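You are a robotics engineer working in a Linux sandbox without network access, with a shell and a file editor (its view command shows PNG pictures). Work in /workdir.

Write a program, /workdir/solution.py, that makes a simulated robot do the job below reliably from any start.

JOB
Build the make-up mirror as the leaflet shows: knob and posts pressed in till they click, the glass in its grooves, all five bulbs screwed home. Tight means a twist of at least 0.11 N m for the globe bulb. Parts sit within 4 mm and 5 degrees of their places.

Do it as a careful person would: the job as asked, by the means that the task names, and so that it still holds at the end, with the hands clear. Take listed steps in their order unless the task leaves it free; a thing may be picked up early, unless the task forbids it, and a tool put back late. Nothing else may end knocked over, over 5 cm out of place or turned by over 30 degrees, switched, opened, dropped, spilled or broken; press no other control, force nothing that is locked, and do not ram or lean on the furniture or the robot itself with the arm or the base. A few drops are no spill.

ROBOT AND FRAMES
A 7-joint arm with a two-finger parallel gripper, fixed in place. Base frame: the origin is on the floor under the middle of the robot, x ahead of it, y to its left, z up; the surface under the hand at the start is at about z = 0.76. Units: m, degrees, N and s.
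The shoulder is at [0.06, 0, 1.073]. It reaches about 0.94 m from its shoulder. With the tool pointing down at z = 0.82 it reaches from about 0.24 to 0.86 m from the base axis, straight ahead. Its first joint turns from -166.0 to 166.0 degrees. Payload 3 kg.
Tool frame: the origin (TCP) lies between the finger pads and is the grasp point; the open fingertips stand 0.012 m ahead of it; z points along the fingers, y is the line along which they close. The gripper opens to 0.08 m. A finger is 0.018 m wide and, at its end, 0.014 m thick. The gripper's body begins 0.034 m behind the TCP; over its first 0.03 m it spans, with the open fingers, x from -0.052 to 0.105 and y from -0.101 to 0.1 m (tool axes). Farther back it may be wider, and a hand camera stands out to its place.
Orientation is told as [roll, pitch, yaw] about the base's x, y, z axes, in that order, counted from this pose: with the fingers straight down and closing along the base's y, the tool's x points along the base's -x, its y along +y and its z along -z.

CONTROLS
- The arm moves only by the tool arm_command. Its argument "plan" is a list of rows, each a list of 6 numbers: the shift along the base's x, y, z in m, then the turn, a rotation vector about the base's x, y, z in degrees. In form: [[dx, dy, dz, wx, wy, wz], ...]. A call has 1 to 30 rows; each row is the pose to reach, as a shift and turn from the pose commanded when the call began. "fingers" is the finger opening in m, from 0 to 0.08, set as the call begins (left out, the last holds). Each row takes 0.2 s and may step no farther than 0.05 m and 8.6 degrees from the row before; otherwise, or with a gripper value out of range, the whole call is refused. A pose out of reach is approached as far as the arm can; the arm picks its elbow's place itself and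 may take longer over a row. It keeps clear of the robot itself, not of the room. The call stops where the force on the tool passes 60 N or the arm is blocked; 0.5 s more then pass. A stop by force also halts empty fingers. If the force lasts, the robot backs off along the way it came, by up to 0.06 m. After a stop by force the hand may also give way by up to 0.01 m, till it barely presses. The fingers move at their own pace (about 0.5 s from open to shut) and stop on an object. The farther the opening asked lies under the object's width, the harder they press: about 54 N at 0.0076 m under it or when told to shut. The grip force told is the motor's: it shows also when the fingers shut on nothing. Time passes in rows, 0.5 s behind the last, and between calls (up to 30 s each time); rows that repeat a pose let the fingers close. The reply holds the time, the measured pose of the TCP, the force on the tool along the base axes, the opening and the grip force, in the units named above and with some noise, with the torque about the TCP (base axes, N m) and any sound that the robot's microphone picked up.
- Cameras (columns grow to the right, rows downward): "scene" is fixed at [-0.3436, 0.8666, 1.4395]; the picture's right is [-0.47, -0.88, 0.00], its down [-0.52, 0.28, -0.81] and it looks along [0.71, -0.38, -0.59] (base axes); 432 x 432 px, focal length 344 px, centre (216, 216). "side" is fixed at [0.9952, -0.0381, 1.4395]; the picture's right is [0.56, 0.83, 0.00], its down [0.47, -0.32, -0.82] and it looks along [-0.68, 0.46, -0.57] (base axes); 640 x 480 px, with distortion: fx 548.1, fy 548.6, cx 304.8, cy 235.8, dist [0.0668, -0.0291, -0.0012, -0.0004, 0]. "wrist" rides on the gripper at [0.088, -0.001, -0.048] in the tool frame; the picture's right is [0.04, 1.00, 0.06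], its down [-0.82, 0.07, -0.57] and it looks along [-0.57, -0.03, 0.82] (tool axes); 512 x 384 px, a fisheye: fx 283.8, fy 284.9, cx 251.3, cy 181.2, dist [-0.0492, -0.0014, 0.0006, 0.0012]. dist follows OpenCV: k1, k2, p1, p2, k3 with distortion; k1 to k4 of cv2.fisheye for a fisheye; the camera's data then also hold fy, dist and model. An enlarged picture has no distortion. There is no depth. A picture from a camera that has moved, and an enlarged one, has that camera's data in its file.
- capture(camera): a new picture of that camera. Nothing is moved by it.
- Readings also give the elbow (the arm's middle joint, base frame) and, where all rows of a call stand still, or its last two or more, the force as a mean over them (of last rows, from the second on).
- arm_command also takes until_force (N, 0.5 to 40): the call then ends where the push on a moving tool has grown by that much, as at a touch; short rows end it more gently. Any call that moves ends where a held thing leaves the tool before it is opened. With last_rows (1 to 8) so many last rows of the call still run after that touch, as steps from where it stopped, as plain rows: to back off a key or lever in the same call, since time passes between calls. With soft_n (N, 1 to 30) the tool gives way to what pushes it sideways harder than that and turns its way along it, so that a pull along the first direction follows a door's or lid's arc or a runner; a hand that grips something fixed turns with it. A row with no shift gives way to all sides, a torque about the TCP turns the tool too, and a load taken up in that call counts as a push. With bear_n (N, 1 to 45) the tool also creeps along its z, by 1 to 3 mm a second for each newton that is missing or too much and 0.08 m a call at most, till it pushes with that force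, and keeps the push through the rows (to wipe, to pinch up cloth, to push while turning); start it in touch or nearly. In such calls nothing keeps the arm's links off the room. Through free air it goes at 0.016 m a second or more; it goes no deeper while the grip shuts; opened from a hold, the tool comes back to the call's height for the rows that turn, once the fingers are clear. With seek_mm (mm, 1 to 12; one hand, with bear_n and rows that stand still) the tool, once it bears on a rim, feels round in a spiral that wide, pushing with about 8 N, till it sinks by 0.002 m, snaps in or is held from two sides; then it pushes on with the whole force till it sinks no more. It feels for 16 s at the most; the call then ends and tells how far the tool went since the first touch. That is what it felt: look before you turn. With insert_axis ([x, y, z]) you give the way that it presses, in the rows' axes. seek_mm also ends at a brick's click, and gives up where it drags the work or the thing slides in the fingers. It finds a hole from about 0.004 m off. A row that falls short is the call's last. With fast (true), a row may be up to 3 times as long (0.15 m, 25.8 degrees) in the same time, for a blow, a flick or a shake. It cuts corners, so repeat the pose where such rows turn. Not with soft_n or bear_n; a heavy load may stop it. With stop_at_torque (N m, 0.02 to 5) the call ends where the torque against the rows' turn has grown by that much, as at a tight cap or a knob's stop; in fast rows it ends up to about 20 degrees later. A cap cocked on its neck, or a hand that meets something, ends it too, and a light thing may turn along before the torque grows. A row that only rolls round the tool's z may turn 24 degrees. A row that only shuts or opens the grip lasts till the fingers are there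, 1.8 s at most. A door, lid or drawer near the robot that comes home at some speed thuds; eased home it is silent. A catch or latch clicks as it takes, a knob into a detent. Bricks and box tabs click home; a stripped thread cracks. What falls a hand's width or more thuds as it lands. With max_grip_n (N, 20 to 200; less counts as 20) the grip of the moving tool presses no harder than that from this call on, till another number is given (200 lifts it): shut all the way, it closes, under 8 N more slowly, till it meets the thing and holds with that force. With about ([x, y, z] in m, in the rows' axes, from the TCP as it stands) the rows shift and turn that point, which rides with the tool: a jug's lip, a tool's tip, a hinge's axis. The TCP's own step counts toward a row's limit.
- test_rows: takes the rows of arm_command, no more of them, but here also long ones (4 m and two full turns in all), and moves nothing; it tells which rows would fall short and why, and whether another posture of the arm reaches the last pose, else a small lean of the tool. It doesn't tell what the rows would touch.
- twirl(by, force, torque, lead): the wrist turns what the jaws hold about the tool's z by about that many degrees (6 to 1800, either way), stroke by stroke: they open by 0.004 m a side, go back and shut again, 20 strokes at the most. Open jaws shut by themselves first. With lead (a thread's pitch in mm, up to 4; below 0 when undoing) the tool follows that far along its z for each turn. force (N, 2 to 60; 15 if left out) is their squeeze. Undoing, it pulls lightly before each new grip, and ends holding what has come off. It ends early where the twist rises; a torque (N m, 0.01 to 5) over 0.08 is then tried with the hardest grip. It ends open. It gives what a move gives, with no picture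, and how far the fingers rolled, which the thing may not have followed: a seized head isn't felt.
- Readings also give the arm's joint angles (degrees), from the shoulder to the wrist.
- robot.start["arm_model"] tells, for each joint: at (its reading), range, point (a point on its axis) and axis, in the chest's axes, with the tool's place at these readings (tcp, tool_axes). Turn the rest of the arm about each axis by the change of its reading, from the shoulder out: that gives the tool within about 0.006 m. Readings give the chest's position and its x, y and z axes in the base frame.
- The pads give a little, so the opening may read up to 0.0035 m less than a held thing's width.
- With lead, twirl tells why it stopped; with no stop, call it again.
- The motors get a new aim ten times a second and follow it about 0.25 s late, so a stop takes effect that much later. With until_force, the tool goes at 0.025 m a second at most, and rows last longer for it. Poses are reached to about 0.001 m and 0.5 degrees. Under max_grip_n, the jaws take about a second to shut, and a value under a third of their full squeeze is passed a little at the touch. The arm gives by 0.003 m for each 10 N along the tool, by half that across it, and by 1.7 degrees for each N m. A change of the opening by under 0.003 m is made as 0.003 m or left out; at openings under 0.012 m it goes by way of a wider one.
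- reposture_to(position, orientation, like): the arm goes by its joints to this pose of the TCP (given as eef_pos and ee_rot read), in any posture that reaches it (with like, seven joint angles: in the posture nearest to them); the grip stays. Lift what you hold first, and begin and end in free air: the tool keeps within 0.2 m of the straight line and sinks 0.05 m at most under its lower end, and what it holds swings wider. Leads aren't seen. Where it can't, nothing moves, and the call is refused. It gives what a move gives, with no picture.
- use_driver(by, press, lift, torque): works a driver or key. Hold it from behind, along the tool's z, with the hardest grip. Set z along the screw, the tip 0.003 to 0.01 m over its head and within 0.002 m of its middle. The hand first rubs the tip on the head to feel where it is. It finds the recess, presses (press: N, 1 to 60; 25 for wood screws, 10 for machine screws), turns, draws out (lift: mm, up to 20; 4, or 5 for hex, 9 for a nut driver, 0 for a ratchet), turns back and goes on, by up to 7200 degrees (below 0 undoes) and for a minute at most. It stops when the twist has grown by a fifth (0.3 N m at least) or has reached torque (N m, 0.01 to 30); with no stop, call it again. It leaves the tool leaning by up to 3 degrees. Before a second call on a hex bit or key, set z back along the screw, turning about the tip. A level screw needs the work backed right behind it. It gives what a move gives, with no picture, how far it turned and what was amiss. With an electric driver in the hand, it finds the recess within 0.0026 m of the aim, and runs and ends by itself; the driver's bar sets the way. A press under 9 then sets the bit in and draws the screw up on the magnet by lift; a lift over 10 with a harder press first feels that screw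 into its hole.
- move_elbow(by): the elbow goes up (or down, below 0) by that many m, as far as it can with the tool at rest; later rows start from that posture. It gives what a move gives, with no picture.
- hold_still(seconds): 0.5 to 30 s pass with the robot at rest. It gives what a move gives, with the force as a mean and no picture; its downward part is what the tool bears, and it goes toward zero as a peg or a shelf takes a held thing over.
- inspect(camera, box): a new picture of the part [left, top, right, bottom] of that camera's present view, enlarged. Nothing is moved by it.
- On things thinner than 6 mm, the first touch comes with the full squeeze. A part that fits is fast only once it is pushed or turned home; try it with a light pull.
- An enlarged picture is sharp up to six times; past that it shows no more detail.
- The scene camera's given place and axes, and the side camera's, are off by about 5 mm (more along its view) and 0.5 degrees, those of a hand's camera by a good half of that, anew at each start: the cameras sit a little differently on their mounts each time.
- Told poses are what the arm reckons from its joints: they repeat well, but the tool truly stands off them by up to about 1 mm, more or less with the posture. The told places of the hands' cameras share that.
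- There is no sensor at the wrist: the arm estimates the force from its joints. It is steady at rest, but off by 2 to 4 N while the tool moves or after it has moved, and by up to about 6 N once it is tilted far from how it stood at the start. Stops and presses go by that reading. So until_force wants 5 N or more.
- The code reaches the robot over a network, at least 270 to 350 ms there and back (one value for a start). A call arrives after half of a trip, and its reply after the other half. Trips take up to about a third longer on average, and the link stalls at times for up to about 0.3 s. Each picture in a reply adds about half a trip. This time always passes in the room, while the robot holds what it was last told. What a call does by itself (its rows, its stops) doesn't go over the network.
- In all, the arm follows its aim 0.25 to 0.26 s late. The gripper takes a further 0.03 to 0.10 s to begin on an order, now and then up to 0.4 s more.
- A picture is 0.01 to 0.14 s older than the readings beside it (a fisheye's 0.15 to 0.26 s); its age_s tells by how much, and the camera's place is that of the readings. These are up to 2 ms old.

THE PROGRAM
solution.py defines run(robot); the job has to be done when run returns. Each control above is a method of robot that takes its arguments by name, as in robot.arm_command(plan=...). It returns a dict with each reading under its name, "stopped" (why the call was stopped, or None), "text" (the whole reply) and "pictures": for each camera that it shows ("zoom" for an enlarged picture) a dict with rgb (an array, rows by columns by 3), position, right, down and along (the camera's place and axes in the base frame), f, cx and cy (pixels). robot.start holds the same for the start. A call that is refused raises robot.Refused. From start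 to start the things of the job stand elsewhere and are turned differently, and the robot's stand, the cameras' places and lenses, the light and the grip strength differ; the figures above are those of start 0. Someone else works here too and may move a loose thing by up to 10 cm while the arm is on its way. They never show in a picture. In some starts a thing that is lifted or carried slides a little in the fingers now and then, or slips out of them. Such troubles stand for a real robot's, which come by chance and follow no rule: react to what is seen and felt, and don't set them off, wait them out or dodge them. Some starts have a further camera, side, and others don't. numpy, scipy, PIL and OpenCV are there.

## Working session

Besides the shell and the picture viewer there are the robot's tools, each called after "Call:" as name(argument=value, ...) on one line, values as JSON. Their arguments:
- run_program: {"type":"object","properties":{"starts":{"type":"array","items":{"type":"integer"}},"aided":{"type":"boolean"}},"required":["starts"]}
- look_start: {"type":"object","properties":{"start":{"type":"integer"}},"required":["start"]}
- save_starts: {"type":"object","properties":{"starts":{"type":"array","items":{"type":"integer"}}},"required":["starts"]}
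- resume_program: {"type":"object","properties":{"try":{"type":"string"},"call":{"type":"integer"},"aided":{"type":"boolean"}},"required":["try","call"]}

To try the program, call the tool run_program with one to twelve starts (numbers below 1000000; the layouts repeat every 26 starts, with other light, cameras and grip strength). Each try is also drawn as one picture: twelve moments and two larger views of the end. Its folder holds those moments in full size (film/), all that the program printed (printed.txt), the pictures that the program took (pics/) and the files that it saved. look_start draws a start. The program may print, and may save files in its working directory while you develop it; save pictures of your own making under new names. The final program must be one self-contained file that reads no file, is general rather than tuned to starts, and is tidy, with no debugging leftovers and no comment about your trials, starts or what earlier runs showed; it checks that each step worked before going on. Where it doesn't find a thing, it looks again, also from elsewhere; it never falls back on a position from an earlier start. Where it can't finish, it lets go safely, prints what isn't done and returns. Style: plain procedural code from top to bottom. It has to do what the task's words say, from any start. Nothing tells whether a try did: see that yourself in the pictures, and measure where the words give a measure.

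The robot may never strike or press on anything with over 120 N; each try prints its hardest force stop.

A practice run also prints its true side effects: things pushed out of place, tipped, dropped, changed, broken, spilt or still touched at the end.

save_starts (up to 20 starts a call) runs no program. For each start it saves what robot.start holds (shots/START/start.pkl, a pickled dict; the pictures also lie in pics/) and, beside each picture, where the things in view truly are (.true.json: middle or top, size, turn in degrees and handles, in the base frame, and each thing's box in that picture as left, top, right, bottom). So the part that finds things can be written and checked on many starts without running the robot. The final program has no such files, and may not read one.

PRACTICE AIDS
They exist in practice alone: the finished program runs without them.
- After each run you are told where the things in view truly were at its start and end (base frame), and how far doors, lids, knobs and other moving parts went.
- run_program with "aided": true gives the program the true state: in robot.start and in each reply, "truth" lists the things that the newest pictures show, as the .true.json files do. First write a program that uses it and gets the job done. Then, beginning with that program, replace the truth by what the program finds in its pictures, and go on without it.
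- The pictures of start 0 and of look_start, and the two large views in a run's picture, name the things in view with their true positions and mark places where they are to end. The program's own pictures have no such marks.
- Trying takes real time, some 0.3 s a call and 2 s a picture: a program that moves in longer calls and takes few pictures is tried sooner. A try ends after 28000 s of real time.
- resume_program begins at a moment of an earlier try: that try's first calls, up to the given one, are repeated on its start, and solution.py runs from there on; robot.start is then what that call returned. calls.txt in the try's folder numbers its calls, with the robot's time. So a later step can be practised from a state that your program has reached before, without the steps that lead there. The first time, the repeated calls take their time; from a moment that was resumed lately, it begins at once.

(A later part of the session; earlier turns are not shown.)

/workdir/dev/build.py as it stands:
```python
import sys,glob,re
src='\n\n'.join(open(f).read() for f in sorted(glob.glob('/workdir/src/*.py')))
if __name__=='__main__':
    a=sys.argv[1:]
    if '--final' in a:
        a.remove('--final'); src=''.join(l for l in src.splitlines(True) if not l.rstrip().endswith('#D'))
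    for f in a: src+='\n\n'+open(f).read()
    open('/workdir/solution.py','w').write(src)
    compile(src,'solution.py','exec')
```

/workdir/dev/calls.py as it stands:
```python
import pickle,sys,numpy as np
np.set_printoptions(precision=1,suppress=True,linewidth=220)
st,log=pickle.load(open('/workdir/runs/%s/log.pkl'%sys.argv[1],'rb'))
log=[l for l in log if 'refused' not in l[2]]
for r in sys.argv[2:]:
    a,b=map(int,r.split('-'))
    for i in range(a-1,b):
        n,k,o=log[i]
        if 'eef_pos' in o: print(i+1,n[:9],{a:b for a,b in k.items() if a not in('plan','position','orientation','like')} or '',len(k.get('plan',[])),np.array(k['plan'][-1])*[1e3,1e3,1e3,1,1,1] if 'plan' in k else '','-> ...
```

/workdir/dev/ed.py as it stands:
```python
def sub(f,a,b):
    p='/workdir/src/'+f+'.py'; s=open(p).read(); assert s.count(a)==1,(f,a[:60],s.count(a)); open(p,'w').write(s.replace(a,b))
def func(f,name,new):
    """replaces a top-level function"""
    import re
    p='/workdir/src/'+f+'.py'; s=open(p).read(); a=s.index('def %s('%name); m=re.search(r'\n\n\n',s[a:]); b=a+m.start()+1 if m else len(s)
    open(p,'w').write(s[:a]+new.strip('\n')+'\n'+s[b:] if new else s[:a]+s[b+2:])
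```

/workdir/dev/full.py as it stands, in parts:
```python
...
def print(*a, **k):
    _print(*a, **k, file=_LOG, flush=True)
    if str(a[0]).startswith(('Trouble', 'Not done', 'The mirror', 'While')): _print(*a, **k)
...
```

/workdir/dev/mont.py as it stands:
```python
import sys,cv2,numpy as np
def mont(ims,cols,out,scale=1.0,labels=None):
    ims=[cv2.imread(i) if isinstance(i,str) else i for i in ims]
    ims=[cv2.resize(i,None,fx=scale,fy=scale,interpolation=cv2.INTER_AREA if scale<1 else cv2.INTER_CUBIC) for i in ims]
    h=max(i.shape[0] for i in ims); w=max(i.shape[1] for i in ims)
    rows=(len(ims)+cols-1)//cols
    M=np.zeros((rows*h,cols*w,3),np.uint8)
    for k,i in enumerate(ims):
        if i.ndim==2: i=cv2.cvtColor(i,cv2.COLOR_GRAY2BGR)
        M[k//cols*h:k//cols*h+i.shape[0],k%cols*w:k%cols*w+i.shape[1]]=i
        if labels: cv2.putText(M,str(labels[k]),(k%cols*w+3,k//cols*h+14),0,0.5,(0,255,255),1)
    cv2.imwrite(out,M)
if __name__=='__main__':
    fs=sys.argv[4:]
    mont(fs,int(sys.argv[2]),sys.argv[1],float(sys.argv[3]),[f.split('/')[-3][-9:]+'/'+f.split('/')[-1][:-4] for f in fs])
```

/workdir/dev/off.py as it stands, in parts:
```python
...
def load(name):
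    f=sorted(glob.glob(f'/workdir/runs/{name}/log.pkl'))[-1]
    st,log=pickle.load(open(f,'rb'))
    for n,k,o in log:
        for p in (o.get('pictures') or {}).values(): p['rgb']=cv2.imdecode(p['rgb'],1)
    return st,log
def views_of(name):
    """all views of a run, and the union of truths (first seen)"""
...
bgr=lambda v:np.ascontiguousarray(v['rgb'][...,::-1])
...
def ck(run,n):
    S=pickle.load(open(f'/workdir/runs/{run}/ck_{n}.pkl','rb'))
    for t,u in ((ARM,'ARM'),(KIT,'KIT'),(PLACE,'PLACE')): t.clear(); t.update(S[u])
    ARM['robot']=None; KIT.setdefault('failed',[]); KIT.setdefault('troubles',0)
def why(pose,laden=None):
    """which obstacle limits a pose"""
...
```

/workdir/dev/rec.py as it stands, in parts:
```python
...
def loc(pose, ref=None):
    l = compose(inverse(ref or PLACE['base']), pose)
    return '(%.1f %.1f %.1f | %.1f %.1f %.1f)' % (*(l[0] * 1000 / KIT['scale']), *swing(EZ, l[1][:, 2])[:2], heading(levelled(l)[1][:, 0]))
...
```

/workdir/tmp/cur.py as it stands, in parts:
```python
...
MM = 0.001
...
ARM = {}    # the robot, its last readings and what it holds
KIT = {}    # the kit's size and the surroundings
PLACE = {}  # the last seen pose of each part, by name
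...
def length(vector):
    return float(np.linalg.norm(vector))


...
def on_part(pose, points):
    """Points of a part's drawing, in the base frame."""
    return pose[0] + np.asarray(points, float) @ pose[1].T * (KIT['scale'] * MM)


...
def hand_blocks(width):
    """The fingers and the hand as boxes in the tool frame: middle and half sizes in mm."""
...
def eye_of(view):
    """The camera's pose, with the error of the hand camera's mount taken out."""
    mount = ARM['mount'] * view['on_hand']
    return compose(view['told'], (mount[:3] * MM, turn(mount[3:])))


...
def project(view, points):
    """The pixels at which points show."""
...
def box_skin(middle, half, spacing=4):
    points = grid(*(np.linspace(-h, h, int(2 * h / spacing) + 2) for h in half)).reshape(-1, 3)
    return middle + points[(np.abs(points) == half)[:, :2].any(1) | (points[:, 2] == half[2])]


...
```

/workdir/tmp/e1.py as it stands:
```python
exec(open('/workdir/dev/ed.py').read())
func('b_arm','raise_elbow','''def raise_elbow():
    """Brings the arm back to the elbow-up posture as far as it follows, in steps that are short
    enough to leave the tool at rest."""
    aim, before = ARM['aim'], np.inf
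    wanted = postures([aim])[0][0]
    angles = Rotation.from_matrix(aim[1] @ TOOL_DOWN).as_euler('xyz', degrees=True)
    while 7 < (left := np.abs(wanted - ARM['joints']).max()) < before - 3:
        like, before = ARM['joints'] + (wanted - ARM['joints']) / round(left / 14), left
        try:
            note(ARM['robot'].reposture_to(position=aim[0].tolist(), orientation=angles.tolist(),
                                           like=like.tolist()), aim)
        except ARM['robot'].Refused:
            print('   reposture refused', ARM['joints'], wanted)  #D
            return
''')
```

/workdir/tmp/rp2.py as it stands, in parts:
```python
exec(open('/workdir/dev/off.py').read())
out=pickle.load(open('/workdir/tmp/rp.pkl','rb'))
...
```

```bash
cd /workdir; sed -n 150,341p src/g_find.py
```

```text
def post_guesses(upright):
    """How a post with this top may stand: turned either way, upright or leaning in a holder."""
    top, poses = on_part(upright, POST[2] * EZ), [upright]
    for foot in on_part(PLACE['board'], POCKETS):
        lean = swing(EZ, unit(top - foot))
        if 2 < length(lean) < 25:
            poses.append((foot, turn(lean) @ upright[1]))
    return [(foot, axes @ turn(yaw * EZ)) for foot, axes in poses for yaw in (0, 90)]


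def find_parts(views, kind, count):
    """The poses of so many parts of a kind on and round the board or in open seats, or of fewer."""
    yaws = {'glass': range(180), 'rail': range(180), 'post': range(0, 180, 10)}.get(kind, [0])
    drawing, heights, play = DRAWINGS[kind], [0], [4, 4, 0.5, 0, 0, 5]
    if kind == 'post':  # it may stick part way up in its holder
        heights, play = [0, 8], [4, 4, 2, 0.5, 0.5, 5]
    if kind == 'bulb':
        drawing, heights, play = globe_edges, [12, 19, 30, 40], [5, 5, 8, 0, 0, 0]
    screens, finds = screens_but(), []
    for height in heights:
        area = on_part(PLACE['board'], [50, 30, height]), PLACE['board'][1]
        for pose in candidates(views, drawing, area, (0.6, 0.33), yaws, 24, screens):
            finds += [fit(views, drawing, guess, play, (4, 3, 2, 1.5), screens=screens)
                      for guess in (post_guesses(pose) if kind == 'post' else [pose])]
    for point in vacant(kind) if kind == next_step() else []:
        finds.append(fit(views, drawing, seat_at(point), [1] * 6, (4, 3, 2, 1.5), screens=screens))
    poses, spacing = [], 0.07 if kind == 'post' else 0.025
    for pose, match in sorted(finds, key=lambda found: -found[1]):
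        apart = all(length(pose[0] - other[0]) > spacing for other in poses)
        if apart and len(poses) <= count and plausible(kind, views, pose, screens): print('%s%.2f' % (kind[0] if len(poses) < count else '/', match), end=' ')  #D
        if apart and (len(poses) == count or match < .36) and plausible(kind, views, pose, screens): break  #D
        if len(poses) < count and match > 0.36 and apart and plausible(kind, views, pose, screens):
            poses.append(aim_bulb(views, pose[0], screens) if kind == 'bulb' else pose)
    return poses


def find_fallen_post(views, name):
    """Notes where a post lies that has fallen over, flat or with one end on something."""
    screens, finds = screens_but(), []
    for roll, height in grid([0, 90], [8, 20]).reshape(-1, 2):
        lying = -POST[2] / 2 * EX, turn(90 * EY) @ turn(roll * EZ)
        drawing = functools.partial(moved_edges, fallen_post_edges, lying)
        area = on_part(PLACE['board'], [50, 30, height]), PLACE['board'][1]
        for pose in candidates(views, drawing, area, (0.6, 0.33), range(180), 12, screens):
            pose, match = fit(views, drawing, pose, [5, 4, 8, 0, 6, 3], (5, 4, 3, 2, 1.5),
                              pivot=pose, screens=screens)
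            pose = on_part(pose, lying[0]), pose[1] @ lying[1]
            known = any(length(box_of(other, PLACE[other])[0] - box_of(name, pose)[0]) < 0.02
                        for other in loose_parts('post'))
            if match > 0.4 and not known and plausible('post', views, pose, screens):
                finds.append((pose, match))
    print('   fallen', [loc(pose) + '%.2f' % match for pose, match in finds])  #D
    if finds:
        PLACE[name] = best_of(finds)[0]


def move_mirror(pose):
    """Takes a new pose of the base, and moves all the fitted parts with it."""
    change = compose(pose, inverse(PLACE['base']))
    for part in KIT['fitted']:
        PLACE[part] = compose(change, PLACE[part])


def find_base(views):
    """Finds the mirror base and with it the board's height, the kit's size and the mount."""
    finds = []
    for height in range(-14, 23, 6):
        area = shifted(PLACE['board'], height * MM * EZ)
        for pose in candidates(views, base_edges, area, (0.36, 0.27), range(-44, 45, 2), 2):
            pose, match = fit(views, base_edges, pose, [10, 10, 10, 0, 0, 3],
                              (6, 5, 4, 3, 2, 2, 1.5), calibrating=True)
            finds.append(((pose, KIT['scale'], ARM['mount']), match))
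            KIT['scale'], ARM['mount'] = 1.0, np.zeros(6)
    found, match = best_of(finds)
    print('   base %.2f' % match, found[1:])  #D
    if match < 0.4:
        raise LookupError('the mirror base is not to be seen')
    PLACE['base'], KIT['scale'], ARM['mount'] = found


def find_mirror(views):
    """Finds the base again, with all that is fitted to it."""
    pose, match = best_of(
        fit(views, base_edges, pose, [5, 5, 0, 0, 0, 3], (4, 3, 2, 1.5, 1))
        for pose in candidates(views, base_edges, PLACE['base'], (0.3, 0.25), range(-88, 89, 2), 6))
    print('   mirror', loc(pose), '%.2f' % match)  #D
    if match < 0.3:
        raise LookupError('the mirror is not to be seen')
    move_mirror(pose)


def find_board(views):
    """Measures the board's outline, at the height at which the base stands."""
    rough = np.r_[PLACE['board'][0][:2], PLACE['base'][0][2]], PLACE['board'][1]
    PLACE['board'] = best_of(fit(views, board_edges, (on_part(rough, [*shift, 0]), rough[1]),
                                 [20, 20, 0, 0, 0, 3], (16, 12, 8, 5, 3, 2))
                             for shift in grid([-15, 0, 15], [-8, 8]).reshape(-1, 2))[0]


def calibrate(wide_views):
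    """Measures the base closely from all sides, with the hand tilted each way."""
    base, views = PLACE['base'], []
    middle, yaw = on_part(base, BASE[2] * EZ), heading(base[1][:, 1])
    stances = (175, 30, 0), (90, 10, 0), (0, 10, -28), (0, -18, 0), (0, 10, 28), (-70, 10, 0)
    for about, *lean in stances:
        go_and_see('base', on_part(base, [*HOLES, SHAFT]), tool_axes(yaw + about, *lean), 0.28)
        views.append(close_view(middle, 0.14))
    before = KIT['scale'], ARM['mount']
    pose, match = fit(views + wide_views, base_edges, base, [10, 10, 10, 0, 0, 3],
                      (4, 3, 2, 2, 1.5, 1, 1, 0.7, 0.5), screens=screens_but('base'),
                      calibrating=True)
    print('   calibrate %.2f' % match, KIT['scale'], ARM['mount'], pose[0] * 1000)  #D
    if match < 0.45:
        KIT['scale'], ARM['mount'] = before
        raise RuntimeError('the mirror base could not be measured')
    PLACE['base'], KIT['measured'] = pose, True


def map_room(sets):
    """Notes the surfaces off the board. What rises out of the pictures is taken to go on upward,
    and the unseen space high up behind the board counts as occupied."""
    points = np.vstack([surface_points(views) for views in sets])
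    points = points[cKDTree(points).query(points, 5)[1]].mean(1)
    heights, beside = (points[:, 2] - PLACE['board'][0][2]) / MM, beside_board(points)
    chosen = (heights > 12) & (beside > 12) & (beside < 350)
    tall = points[chosen & (heights > 240)][::3]
    unseen = grid(range(-600, 801, 30), range(240, 361, 40), range(620, 801, 30)).reshape(-1, 3)
    KIT['room'] = np.vstack([points[chosen], *(tall + 0.03 * k * EZ for k in range(1, 8)),
                             on_part(PLACE['board'], unseen)])


def scan_table(offset):
    """Pictures of the work from its front, in sets of three for depth, and from its back."""
    board, sets, views = PLACE['board'], [], []
    yaw, height = heading(board[1][:, 1]), 360 if ARM['held'] else 310
    for x in (400, 180, -40, -260):
        station = within_reach((on_part(board, [x + offset, -175, height]), tool_axes(yaw, -10)))
        travel(station)
        sets.append([wide_view()])
        for shift in ([-20, 0, 45], [-50, 0, 0]):
            glide(shifted(station, board[1] @ shift * MM))
            sets[-1].append(wide_view())
    map_room(sets)
    for x in (-270, -100, 70, 240, 410):
        spots = on_part(board, [[x + offset, y, height] for y in (60, 30, 0, -40, -80)])
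        stations = [within_reach((spot, tool_axes(yaw + 180, 15))) for spot in spots]
        travel(stations[np.argmax(np.minimum(leeway(stations, ARM['width'], obstacles()), 17))])
        views.append(wide_view())
    return sets, [views[0] for views in sets] + views


def find_loose_parts(views):
    """Notes anew where all the parts are that are neither fitted nor held."""
    loose = [name for name in PARTS if name not in KIT['fitted'] and name != ARM['held']]
    for name in loose:
        PLACE.pop(name, None)
    for kind in ('glass', 'rail', 'post', 'bulb', 'knob'):
        names = [name for name in loose if kind_of(name) == kind]
        if names:
            PLACE.update(zip(names, find_parts(views, kind, len(names))))
    for name in loose:
        if kind_of(name) == 'post' and name not in PLACE:
            find_fallen_post(views, name)
    for name in loose_parts():
        for point in vacant(kind_of(name)):
            if length(PLACE[name][0] - seat_at(point)[0]) < 8 * MM:
                note_fitted(name, point)


def survey():
    """Looks over the whole table, each time from slightly other places, and notes all parts."""
    KIT.update(surveys=KIT['surveys'] + 1, surveyed=False)
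    if not KIT['measured']:
        look_for_board()
    sets, views = scan_table((-50, 0, 50)[KIT['surveys'] % 3])
    if KIT['measured']:
        find_mirror(views)
    else:
        find_base(views)
        find_board(views)
        for names in (['glass'], ['post 1', 'post 2']):
            PLACE.update(zip(names, find_parts(views, kind_of(names[0]), len(names))))
        calibrate(views)
    find_board(views)
    find_loose_parts(views)
    map_room(sets)
    parts = np.vstack([on_part(pose, skin_of(kind_of(name))) for name, pose in PLACE.items()])
    KIT['room'] = KIT['room'][cKDTree(parts).query(KIT['room'])[0] > 18 * MM]
    missed, KIT['missing'] = KIT['missing'], [name for name in PARTS if name not in PLACE]
    if len(KIT['missing']) > len(missed):
        raise LookupError('not to be seen: ' + ', '.join(KIT['missing']))
    KIT['surveyed'] = True
```

```bash
cd /workdir; python tmp/e1.py; python dev/calls.py 044_start1060 565-571 586-591| cut -c1-250; python dev/calls.py 044_start26016 517-522 604-608 | cut -c1-250; ls runs/044_start1060/f*bulb3* runs/044_start26016/f*bulb4*; sed -n '/^def ck/,$p' dev/off.py | head -60
```

```text
565 arm_comma  6 [-56.2  86.6  -8.3   0.1  -0.1 -29.6] -> [522.9 567.9 812.9] [10.0, 19.7, 1.4] F [-1.6, 0.9, 1.1] J [43 57  4 69 19 62 36]   
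567 arm_comma {'until_force': 6} 4 [ -5.2   3.3 -14.4  -0.    0.1   0. ] -> [518.  571.3 799. ] [10.2, 20.1, 1.4] F [-1.1, 1.1, -0.2] J [44 58  5 69 20 62 36]   
568 arm_comma {'until_force': 6} 7 [ -8.6   4.2 -23.2  -0.1  -0.    0. ] -> [516.8 571.6 794.6] [10.6, 20.3, 1.2] F [0.5, 1.2, -0.8] J [43 58  5 70 20 61 36]  stopped in row 4: the force on the tool changed by as much as was aske 
569 arm_comma {'until_force': 6} 6 [ -7.5   3.9 -18.9  -0.6  -0.3   0.4] -> [517.1 571.6 794.8] [10.7, 20.3, 1.4] F [-1.1, -2.8, 1.5] J [43 58  5 70 20 61 36]  stopped in row 3: the force on the tool changed by as much as was aske 
570 hold_stil {'seconds': 1} 0  -> [517.7 571.4 795.5] [10.2, 20.1, 1.4] F [-0.6, -4.0, 1.5] J [43 58  5 69 20 61 36]   
571 arm_comma {'fingers': 0.051, 'max_grip_n': 200} 1 [0. 0. 0. 0. 0. 0.] -> [517.5 571.8 795.7] [10.5, 20.2, 1.3] F [-2.7, -0.2, 0.5] J [43 58  5 69 20 61 36]   
586 arm_comma  8 [  14.1   14.3 -195.1   -0.1   -0.2    0.1] -> [585.5 535.6 824.4] [10.2, 20.0, 9.5] F [-1.7, 1.6, 2.0] J [38 65  5 51 15 76 28]   
587 arm_comma  3 [-60.7  34.9 -10.   -0.1  -0.    0. ] -> [527.1 568.3 813.9] [9.9, 20.0, 8.9] F [1.1, -2.5, 1.5] J [42 60  6 63 16 68 31]   
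589 arm_comma {'until_force': 6} 5 [ -8.8   4.8 -14.6   0.1   0.    0.5] -> [526.2 568.2 813.4] [10.4, 20.2, 8.9] F [-0.6, -3.2, 1.3] J [42 59  6 64 16 68 31]  stopped in row 3: the force on the tool changed by as much as was aske 
590 arm_comma {'until_force': 6} 5 [ -7.9   4.9 -14.1  -0.3  -0.3   0.7] -> [526.7 568.3 814.6] [10.3, 20.1, 9.3] F [0.7, -2.9, 1.6] J [42 60  6 64 16 68 31]  stopped in row 3: the force on the tool changed by as much as was aske 
591 hold_stil {'seconds': 1} 0  -> [527.5 568.2 815. ] [10.2, 20.2, 9.7] F [2.2, -4.6, 1.0] J [42 60  6 63 16 69 31]   
517 arm_comma  9 [ 28.2  31.3 -76.7 -15.3  13.5 -38.2] -> [644.8 381.4 806.4] [0.1, 19.9, 29.2] F [1.3, -2.2, 1.4] J [35 60 -4 61  5 79  2]   
519 arm_comma {'until_force': 6} 4 [ -4.6  -2.9 -13.8  -0.    0.    0. ] -> [640.8 378.8 792.4] [0.1, 19.9, 29.3] F [2.5, 0.6, 3.2] J [35 60 -4 63  5 77  1]   
520 arm_comma {'until_force': 6} 7 [ -7.6  -4.3 -23.5  -0.    0.    0. ] -> [635.1 375.6 779.1] [0.0, 20.0, 29.2] F [3.3, 1.2, 3.4] J [35 60 -4 66  5 74  2]  stopped in row 7: the force on the tool changed by as much as was aske 
521 arm_comma {'until_force': 6} 3 [ -2.3  -1.3 -10.1  -0.    0.    0.1] -> [635.9 375.6 778.5] [0.0, 19.9, 29.2] F [2.0, -0.1, 1.5] J [35 60 -4 66  5 74  2]  stopped in row 3: the force on the tool changed by as much as was aske 
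522 hold_stil {'seconds': 1} 0  -> [636.  375.7 778.5] [0.1, 19.9, 29.3] F [2.2, 0.1, 0.7] J [35 60 -4 66  5 74  1]   
605 arm_comma {'until_force': 6} 4 [  0.2   0.  -14.9   0.1   0.1   0. ] -> [632.7 374.6 794. ] [-0.1, -0.1, -0.6] F [-0.8, -0.5, 2.3] J [38 45 -6 94  6 41 30]   
606 arm_comma {'until_force': 6} 7 [  0.   -0.1 -25.    0.    0.   -0. ] -> [632.2 374.8 781.2] [-0.2, -0.1, -0.6] F [1.6, -1.7, 1.9] J [38 47 -6 93  6 40 30]  stopped in row 5: the force on the tool changed by as much as was aske 
607 arm_comma {'until_force': 6} 4 [  0.5  -0.6 -12.1   0.2   0.1  -0. ] -> [634.  374.2 781.2] [0.0, 0.2, -0.7] F [0.4, -0.5, 3.2] J [38 47 -5 93  6 40 30]  stopped in row 3: the force on the tool changed by as much as was aske 
608 hold_stil {'seconds': 1} 0  -> [632.6 374.2 781.5] [0.1, 0.2, -0.6] F [1.2, 0.8, 1.4] J [38 47 -5 93  6 40 30]   
runs/044_start1060/f068_bulb3_90.jpg
runs/044_start1060/f069_bulb3_80.jpg
runs/044_start1060/f070_bulb3_88.jpg
runs/044_start1060/f071_bulb3_82.jpg
runs/044_start1060/f072_bulb3_90.jpg
runs/044_start1060/f073_bulb3_80.jpg
runs/044_start1060/f074_bulb3_83.jpg
runs/044_start1060/f076_bulb3_74.jpg
runs/044_start1060/f079_bulb3_90.jpg
runs/044_start1060/f081_bulb3_82.jpg
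runs/044_start26016/f066_bulb4_81.jpg
runs/044_start26016/f067_bulb4_79.jpg
runs/044_start26016/f077_bulb4_88.jpg
runs/044_start26016/f078_bulb4_84.jpg
runs/044_start26016/f079_bulb4_82.jpg
runs/044_start26016/f080_bulb4_81.jpg
runs/044_start26016/f083_bulb4_89.jpg
runs/044_start26016/f086_bulb4_93.jpg
runs/044_start26016/f088_bulb4_87.jpg
def ck(run,n):
    S=pickle.load(open(f'/workdir/runs/{run}/ck_{n}.pkl','rb'))
    for t,u in ((ARM,'ARM'),(KIT,'KIT'),(PLACE,'PLACE')): t.clear(); t.update(S[u])
    ARM['robot']=None; KIT.setdefault('failed',[]); KIT.setdefault('troubles',0)
def why(pose,laden=None):
    """which obstacle limits a pose"""
    laden=bool(ARM['held']) if laden is None else laden
    out={}
    for name,pts in [('room',KIT['room'])]+[(n,on_part(p,skin_of(kind_of(n)))) for n,p in PLACE.items() if n!=ARM['held']]:
        out[name]=round(float(leeway([pose],ARM['width'],cKDTree(pts),laden)[0]),1)
    k=min(out,key=out.get)
    return k,out[k],'slack %.0f'%postures([pose])[1][0]
```

```bash
cd /workdir; python dev/mont.py tmp/m.jpg 2 0.7 runs/044_start1060/f070_bulb3_88.jpg runs/044_start1060/f069_bulb3_80.jpg runs/044_start1060/f071_bulb3_82.jpg runs/044_start26016/f067_bulb4_79.jpg runs/044_start26016/f078_bulb4_84.jpg runs/044_start26016/f080_bulb4_81.jpg; sed -n 1,148p src/g_find.py
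```

```text
# ------------------------------------------------------------------ finding things

def tealness(rgb):
    red, green, blue = np.moveaxis(rgb.astype(np.float32), -1, 0)
    return (np.minimum(green, 1.15 * blue) - red) / (green + red + 20)


def rough_board(views):
    """Where the teal board lies, with its y away from the robot, or None."""
    step = 8 * MM
    ground = grid(np.arange(-0.6, 1.3, step), np.arange(-1.3, 1.3, step), [TABLE_HEIGHT])[:, :, 0]
    teal = np.zeros(ground.shape[:2], np.float32)
    for view in views:
        shade = np.clip(sample(tealness(view['rgb']), project(view, ground)), -0.1, 0.1)
        teal += shade * in_sight(view, ground) / 0.1
    spots = grid(np.arange(-58, 59), np.arange(-58, 59), [0])[:, :, 0] * step / MM
    reachable = np.linalg.norm(ground[..., :2], axis=-1) < 0.9
    found = []
    for yaw in range(0, 180, 2):
        outside = (np.abs(spots @ turn(yaw * EZ))[..., :2] - BOARD[:2]).max(-1)
        inner, outer = (outside < 0) & (outside > -40), (outside > 0) & (outside < 40)
        match = cv2.filter2D(teal, -1, inner / inner.sum() - outer / outer.sum()) * reachable
        found.append((match.max(), yaw, ground.reshape(-1, 3)[match.argmax()]))
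    match, yaw, middle = max(found)
    away = turn(yaw * EZ)[:, 1] @ middle > 0
    return (middle, turn((yaw if away else yaw - 180) * EZ)) if match > 0.7 else None


def look_for_board():
    """Finds the board in the fixed cameras' pictures, or else by looking round with the hand."""
    views = [wide_view(camera) for camera in ARM['robot'].start['pictures']]
    lookout = np.r_[ARM['aim'][0][:2], TABLE_HEIGHT + 0.4], ARM['aim'][1]
    for yaw in (30, 60, 0, -40, -80, 0):
        board = rough_board(views)
        if board:
            PLACE['board'] = board
            return
        if not glide(spun(lookout, yaw, ARM['shoulder']), 0.02):
            break
        views.append(wide_view())
    raise LookupError('the work board is not to be seen')


def edge_map(views, points, screens):
    """The edges that the pictures show on a level plane: two layers for the run of the level
    ones, and one for those that stand upright."""
    total, weights = 0, 0.7
    for view in views:
        steep = unit(eye_of(view)[0] - points)[..., 2]
        weight = in_sight(view, points, screens) * np.clip(steep, 0, 1) ** 2
        coarse = project(view, points), weight, unit(np.dstack(np.gradient(steep)))
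        pixels, weight, rays = (cv2.resize(np.float32(table), None, fx=5, fy=5) for table in coarse)
        tone = cv2.GaussianBlur(sample(view['tone'], pixels), (0, 0), 0.7)
        slope = cv2.Sobel(tone, -1, 0, 1, scale=0.25) + 1j * cv2.Sobel(tone, -1, 1, 0, scale=0.25)
        edges = -(slope ** 2).sum(2)
        edges *= weight / (np.abs(edges) + 0.3)
        upright = edges * (rays[..., 0] - 1j * rays[..., 1]) ** 2
        total, weights = total + np.array([edges.real, edges.imag, upright.real]), weights + weight
    return ndimage.gaussian_filter(total / weights, (0, 0.8, 0.8))


def candidates(views, drawing, area, half_size, yaws, count, screens=()):
    """The upright poses in a level area at which a drawing matches best."""
    step, scale = 1.5 * MM, KIT['scale'] * MM
    ground = grid(*(np.arange(-n, n + 1) for n in np.round(np.divide(half_size, 5 * step))), [0])
    ground = area[0] + 5 * step * ground[:, :, 0] @ area[1].T
    level, upright = drawing(np.array([0.01, 0.01, 1e4])), drawing(np.array([500, 500, 1e4]))
    level, upright = level[np.abs(level[:, 5]) < 0.1], upright[np.abs(upright[:, 5]) > 0.9]
    # An edge that runs on beyond the part's ends belongs to something else and counts against it.
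    beyond = np.ptp(level[:, 0]) * np.eye(6)[0]
    votes = np.r_[np.repeat([-0.5, 1, -0.5], len(level)), np.ones(len(upright))]
    level = np.vstack([level - beyond, level, level + beyond])
    edges = np.vstack([level, upright])
    layers = np.r_[(level[:, 2].max() - level[:, 2]) // 8, -1 - upright[:, 2] // 40]
    maps = {layer: edge_map(views, ground + edges[layers == layer, 2].mean() * scale * EZ, screens)
            for layer in set(layers)}
    if len(upright):
        maps[-1] = np.mean([maps.pop(layer) for layer in set(layers[layers < 0])], axis=0)
    channels = [(layer, k) for layer in maps for k in ((2,) if layer < 0 else (0, 1))]
    best, best_yaw = -1, 0
    for yaw in yaws:
        cells = np.round(edges[:, :3] @ turn(yaw * EZ).T * scale / step).astype(int)[:, :2]
        doubled, half = np.radians(2 * (heading(edges[:, 3:]) + yaw)), np.abs(cells).max(0)
        runs, match = [votes * np.cos(doubled), votes * np.sin(doubled), votes], 0
        for layer, channel in channels:
            stencil, chosen = np.zeros(2 * half + 1), np.maximum(layers, -1) == layer
            np.add.at(stencil, tuple((cells + half)[chosen].T), runs[channel][chosen])
            match = match + cv2.filter2D(maps[layer][channel], -1, stencil)
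        best, best_yaw = np.maximum(best, match), np.where(match > best, yaw, best_yaw)
    peaks = np.argwhere(best == ndimage.maximum_filter(best, 9))
    peaks = peaks[np.argsort(-best[tuple(peaks.T)])[:count]]
    return [compose(area, (np.r_[peak - (np.array(best.shape) - 1) / 2, 0] * step,
                           turn(best_yaw[tuple(peak)] * EZ))) for peak in peaks]


def surface_points(views):
    """Points on patterned surfaces, from pictures that were taken close to each other."""
    eye, axes = eye_of(views[0])
    spread = grid(np.linspace(-0.66, 0.66, 80), np.linspace(-0.86, 0.86, 104))[..., ::-1]
    angle = np.linalg.norm(spread, axis=-1, keepdims=True)
    rays = np.dstack([spread * np.sinc(angle / np.pi), np.cos(angle)]) @ axes.T
    patterns = [view['tone'] - cv2.GaussianBlur(view['tone'], (0, 0), 4) for view in views]
    nearness, costs = np.linspace(0.05, 4.5, 110), []
    for near in nearness:
        pixels = [cv2.resize(project(view, eye + rays / near), None, fx=4, fy=4) for view in views]
        first, *others = map(sample, patterns, pixels)
        unlike = sum((other - first) ** 2 for other in others).sum(2)
        costs.append(cv2.blur(unlike, (8, 8))[2::4, 2::4])
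    costs = np.array(costs)
    best = costs.argmin(0)
    rival = np.where(np.abs(np.arange(len(costs))[:, None, None] - best) > 4, costs, np.inf).min(0)
    slopes = sum(slope ** 2 for slope in np.gradient(first, axis=(0, 1))).sum(2)
    contrast = cv2.blur(slopes, (4, 4))[2::4, 2::4]
    sure = rival > 2 * costs.min(0) + 0.02
    sure &= contrast > 0.2 * ndimage.maximum_filter(contrast, 5)
    agree = sum(np.roll(sure, step, (0, 1)) & (np.abs(np.roll(best, step, (0, 1)) - best) <= 1)
                for step in grid(range(-1, 2), range(-1, 2)).reshape(-1, 2).astype(int))
    return (eye + rays / nearness[best][..., None])[sure & (agree >= 3)]


def colour_at(views, point, screens):
    colours = [sample(view['rgb'], project(view, point)[None, None])[0, 0]
               for view in views if in_sight(view, point, screens)]
    return np.median(colours, axis=0) if len(colours) > 1 else np.zeros(3)


def plausible(kind, views, pose, screens):
    """Bulbs are white and lie clear of the other parts; the knob and the posts are brass."""
    red, green, blue = colour_at(views, box_of(kind, pose)[0], screens)
    if kind != 'bulb':
        return kind not in ('knob', 'post') or red > 1.3 * blue
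    gap = min(box_gaps((pose[0] - middle)[None] @ axes, [0], [half])[0]
              for middle, axes, half in screens)
    return gap > 12 * MM and min(red, green, blue) > max(40, 0.68 * max(red, green, blue))


def aim_bulb(views, middle, screens):
    """A bulb's pose round its globe's middle."""
    poses = [(middle, turn(yaw * EZ) @ turn(tilt * EY))
             for yaw in range(0, 360, 15) for tilt in (70, 90)]
    if middle[2] - PLACE['board'][0][2] > 28 * MM:
        poses.append((middle, LEVEL))
    for reaches, kept in (((3, 2), 5), ((2, 1.5, 1), 1)):
        finds = [fit(views, bulb_edges, pose, [0.5, 0.5, 0.5, 8, 8, 12], reaches, screens=screens)
                 for pose in poses]
        poses = [pose for pose, _ in ranked(views, bulb_edges, finds, screens)[:kept]]
    return poses[0]
```

View /workdir/tmp/m.jpg

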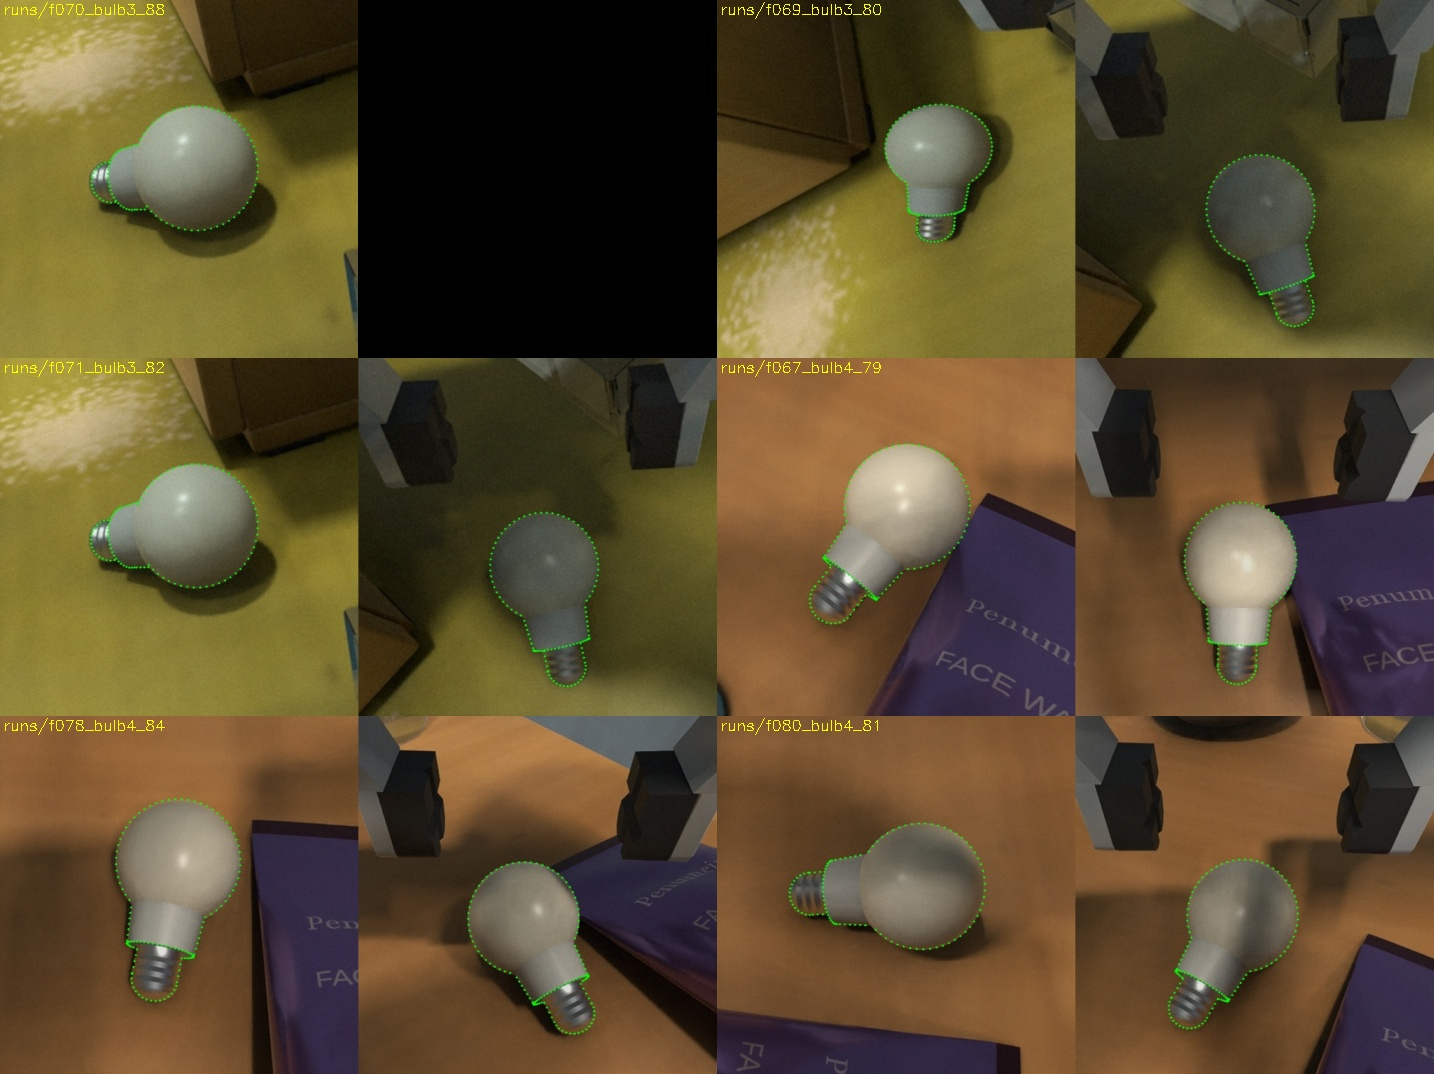

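```bash
cd /workdir; cat > tmp/v.py <<'E'
exec(open('/workdir/dev/off.py').read())
run='044_start1060'
V,T=views_of(run)
st,log=load(run); log2=[l for l in log if 'refused' not in l[2]]
ck(run,569)
print(why(ARM['pose']), loc(ARM['pose']))
ck(run,590)
print(why(ARM['pose']), loc(ARM['pose']))
pose=ARM['pose']
R=KIT['room']; L=(R-PLACE['board'][0])@PLACE['board'][1]/MM
ims=[]
W=[v for v in V if v['rgb'].shape[1]==512 and v['rgb'].shape[0]==384]
print([v['call'] for v in W])
target=on_part(PLACE['board'],[90,290,40])
middles, halves = hand_blocks(ARM['width']).swapaxes(0, 1)
H=np.vstack([pose[0]+box_skin(m,h,12)@pose[1].T*MM for m,h in zip(middles,halves)])
for v in [W[4],W[7],W[15],W[16]]:
  for pts in (None,R[(np.abs(L[:,0]-80)<130)&(L[:,1]>180)&(L[:,2]<150)]):
    u=project(v,target); h=v['focal'][0]*0.17/length(target-eye_of(v)[0]); size=450;k=size/2/h
    im=cv2.warpAffine(bgr(v),np.array([[k,0,size/2-k*u[0]],[0,k,size/2-k*u[1]]]),(size,size),flags=cv2.INTER_CUBIC)
    if pts is not None:
        for q in (project(v,pts)-u)*k+size/2: cv2.circle(im,tuple(int(x) for x in q),1,(0,255,0),-1)
    ims.append(im[::-1,::-1])
cv2.imwrite('/workdir/tmp/m.jpg',np.vstack([np.hstack(ims[:4]),np.hstack(ims[4:])]))
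im=np.full((600,900,3),255,np.uint8)
HL=(H-PLACE['board'][0])@PLACE['board'][1]/MM
for P,c in ((L[L[:,2]<150],None),(HL,(0,0,255))):
    for p in P: cv2.circle(im,(int((p[0]+100)*2),int(600-(p[1]-130)*2)),1,c or (0,int(p[2]*1.6),0),-1)
cv2.imwrite('/workdir/tmp/m2.jpg',im)
E
python tmp/v.py
```

```text
('bulb 3', 9.8, 'slack 36') (60.6 265.8 36.0 | 105.2 -116.8 15.4)
('room', 15.8, 'slack 29') (67.2 273.7 56.1 | 121.7 -99.9 24.6)
[2, 13, 15, 17, 23, 25, 27, 31, 33, 35, 39, 41, 43, 47, 49, 51, 54, 57, 597, 599, 601, 607, 609, 611, 615, 617, 619, 623, 625, 627, 631, 633, 636, 639, 642]
```

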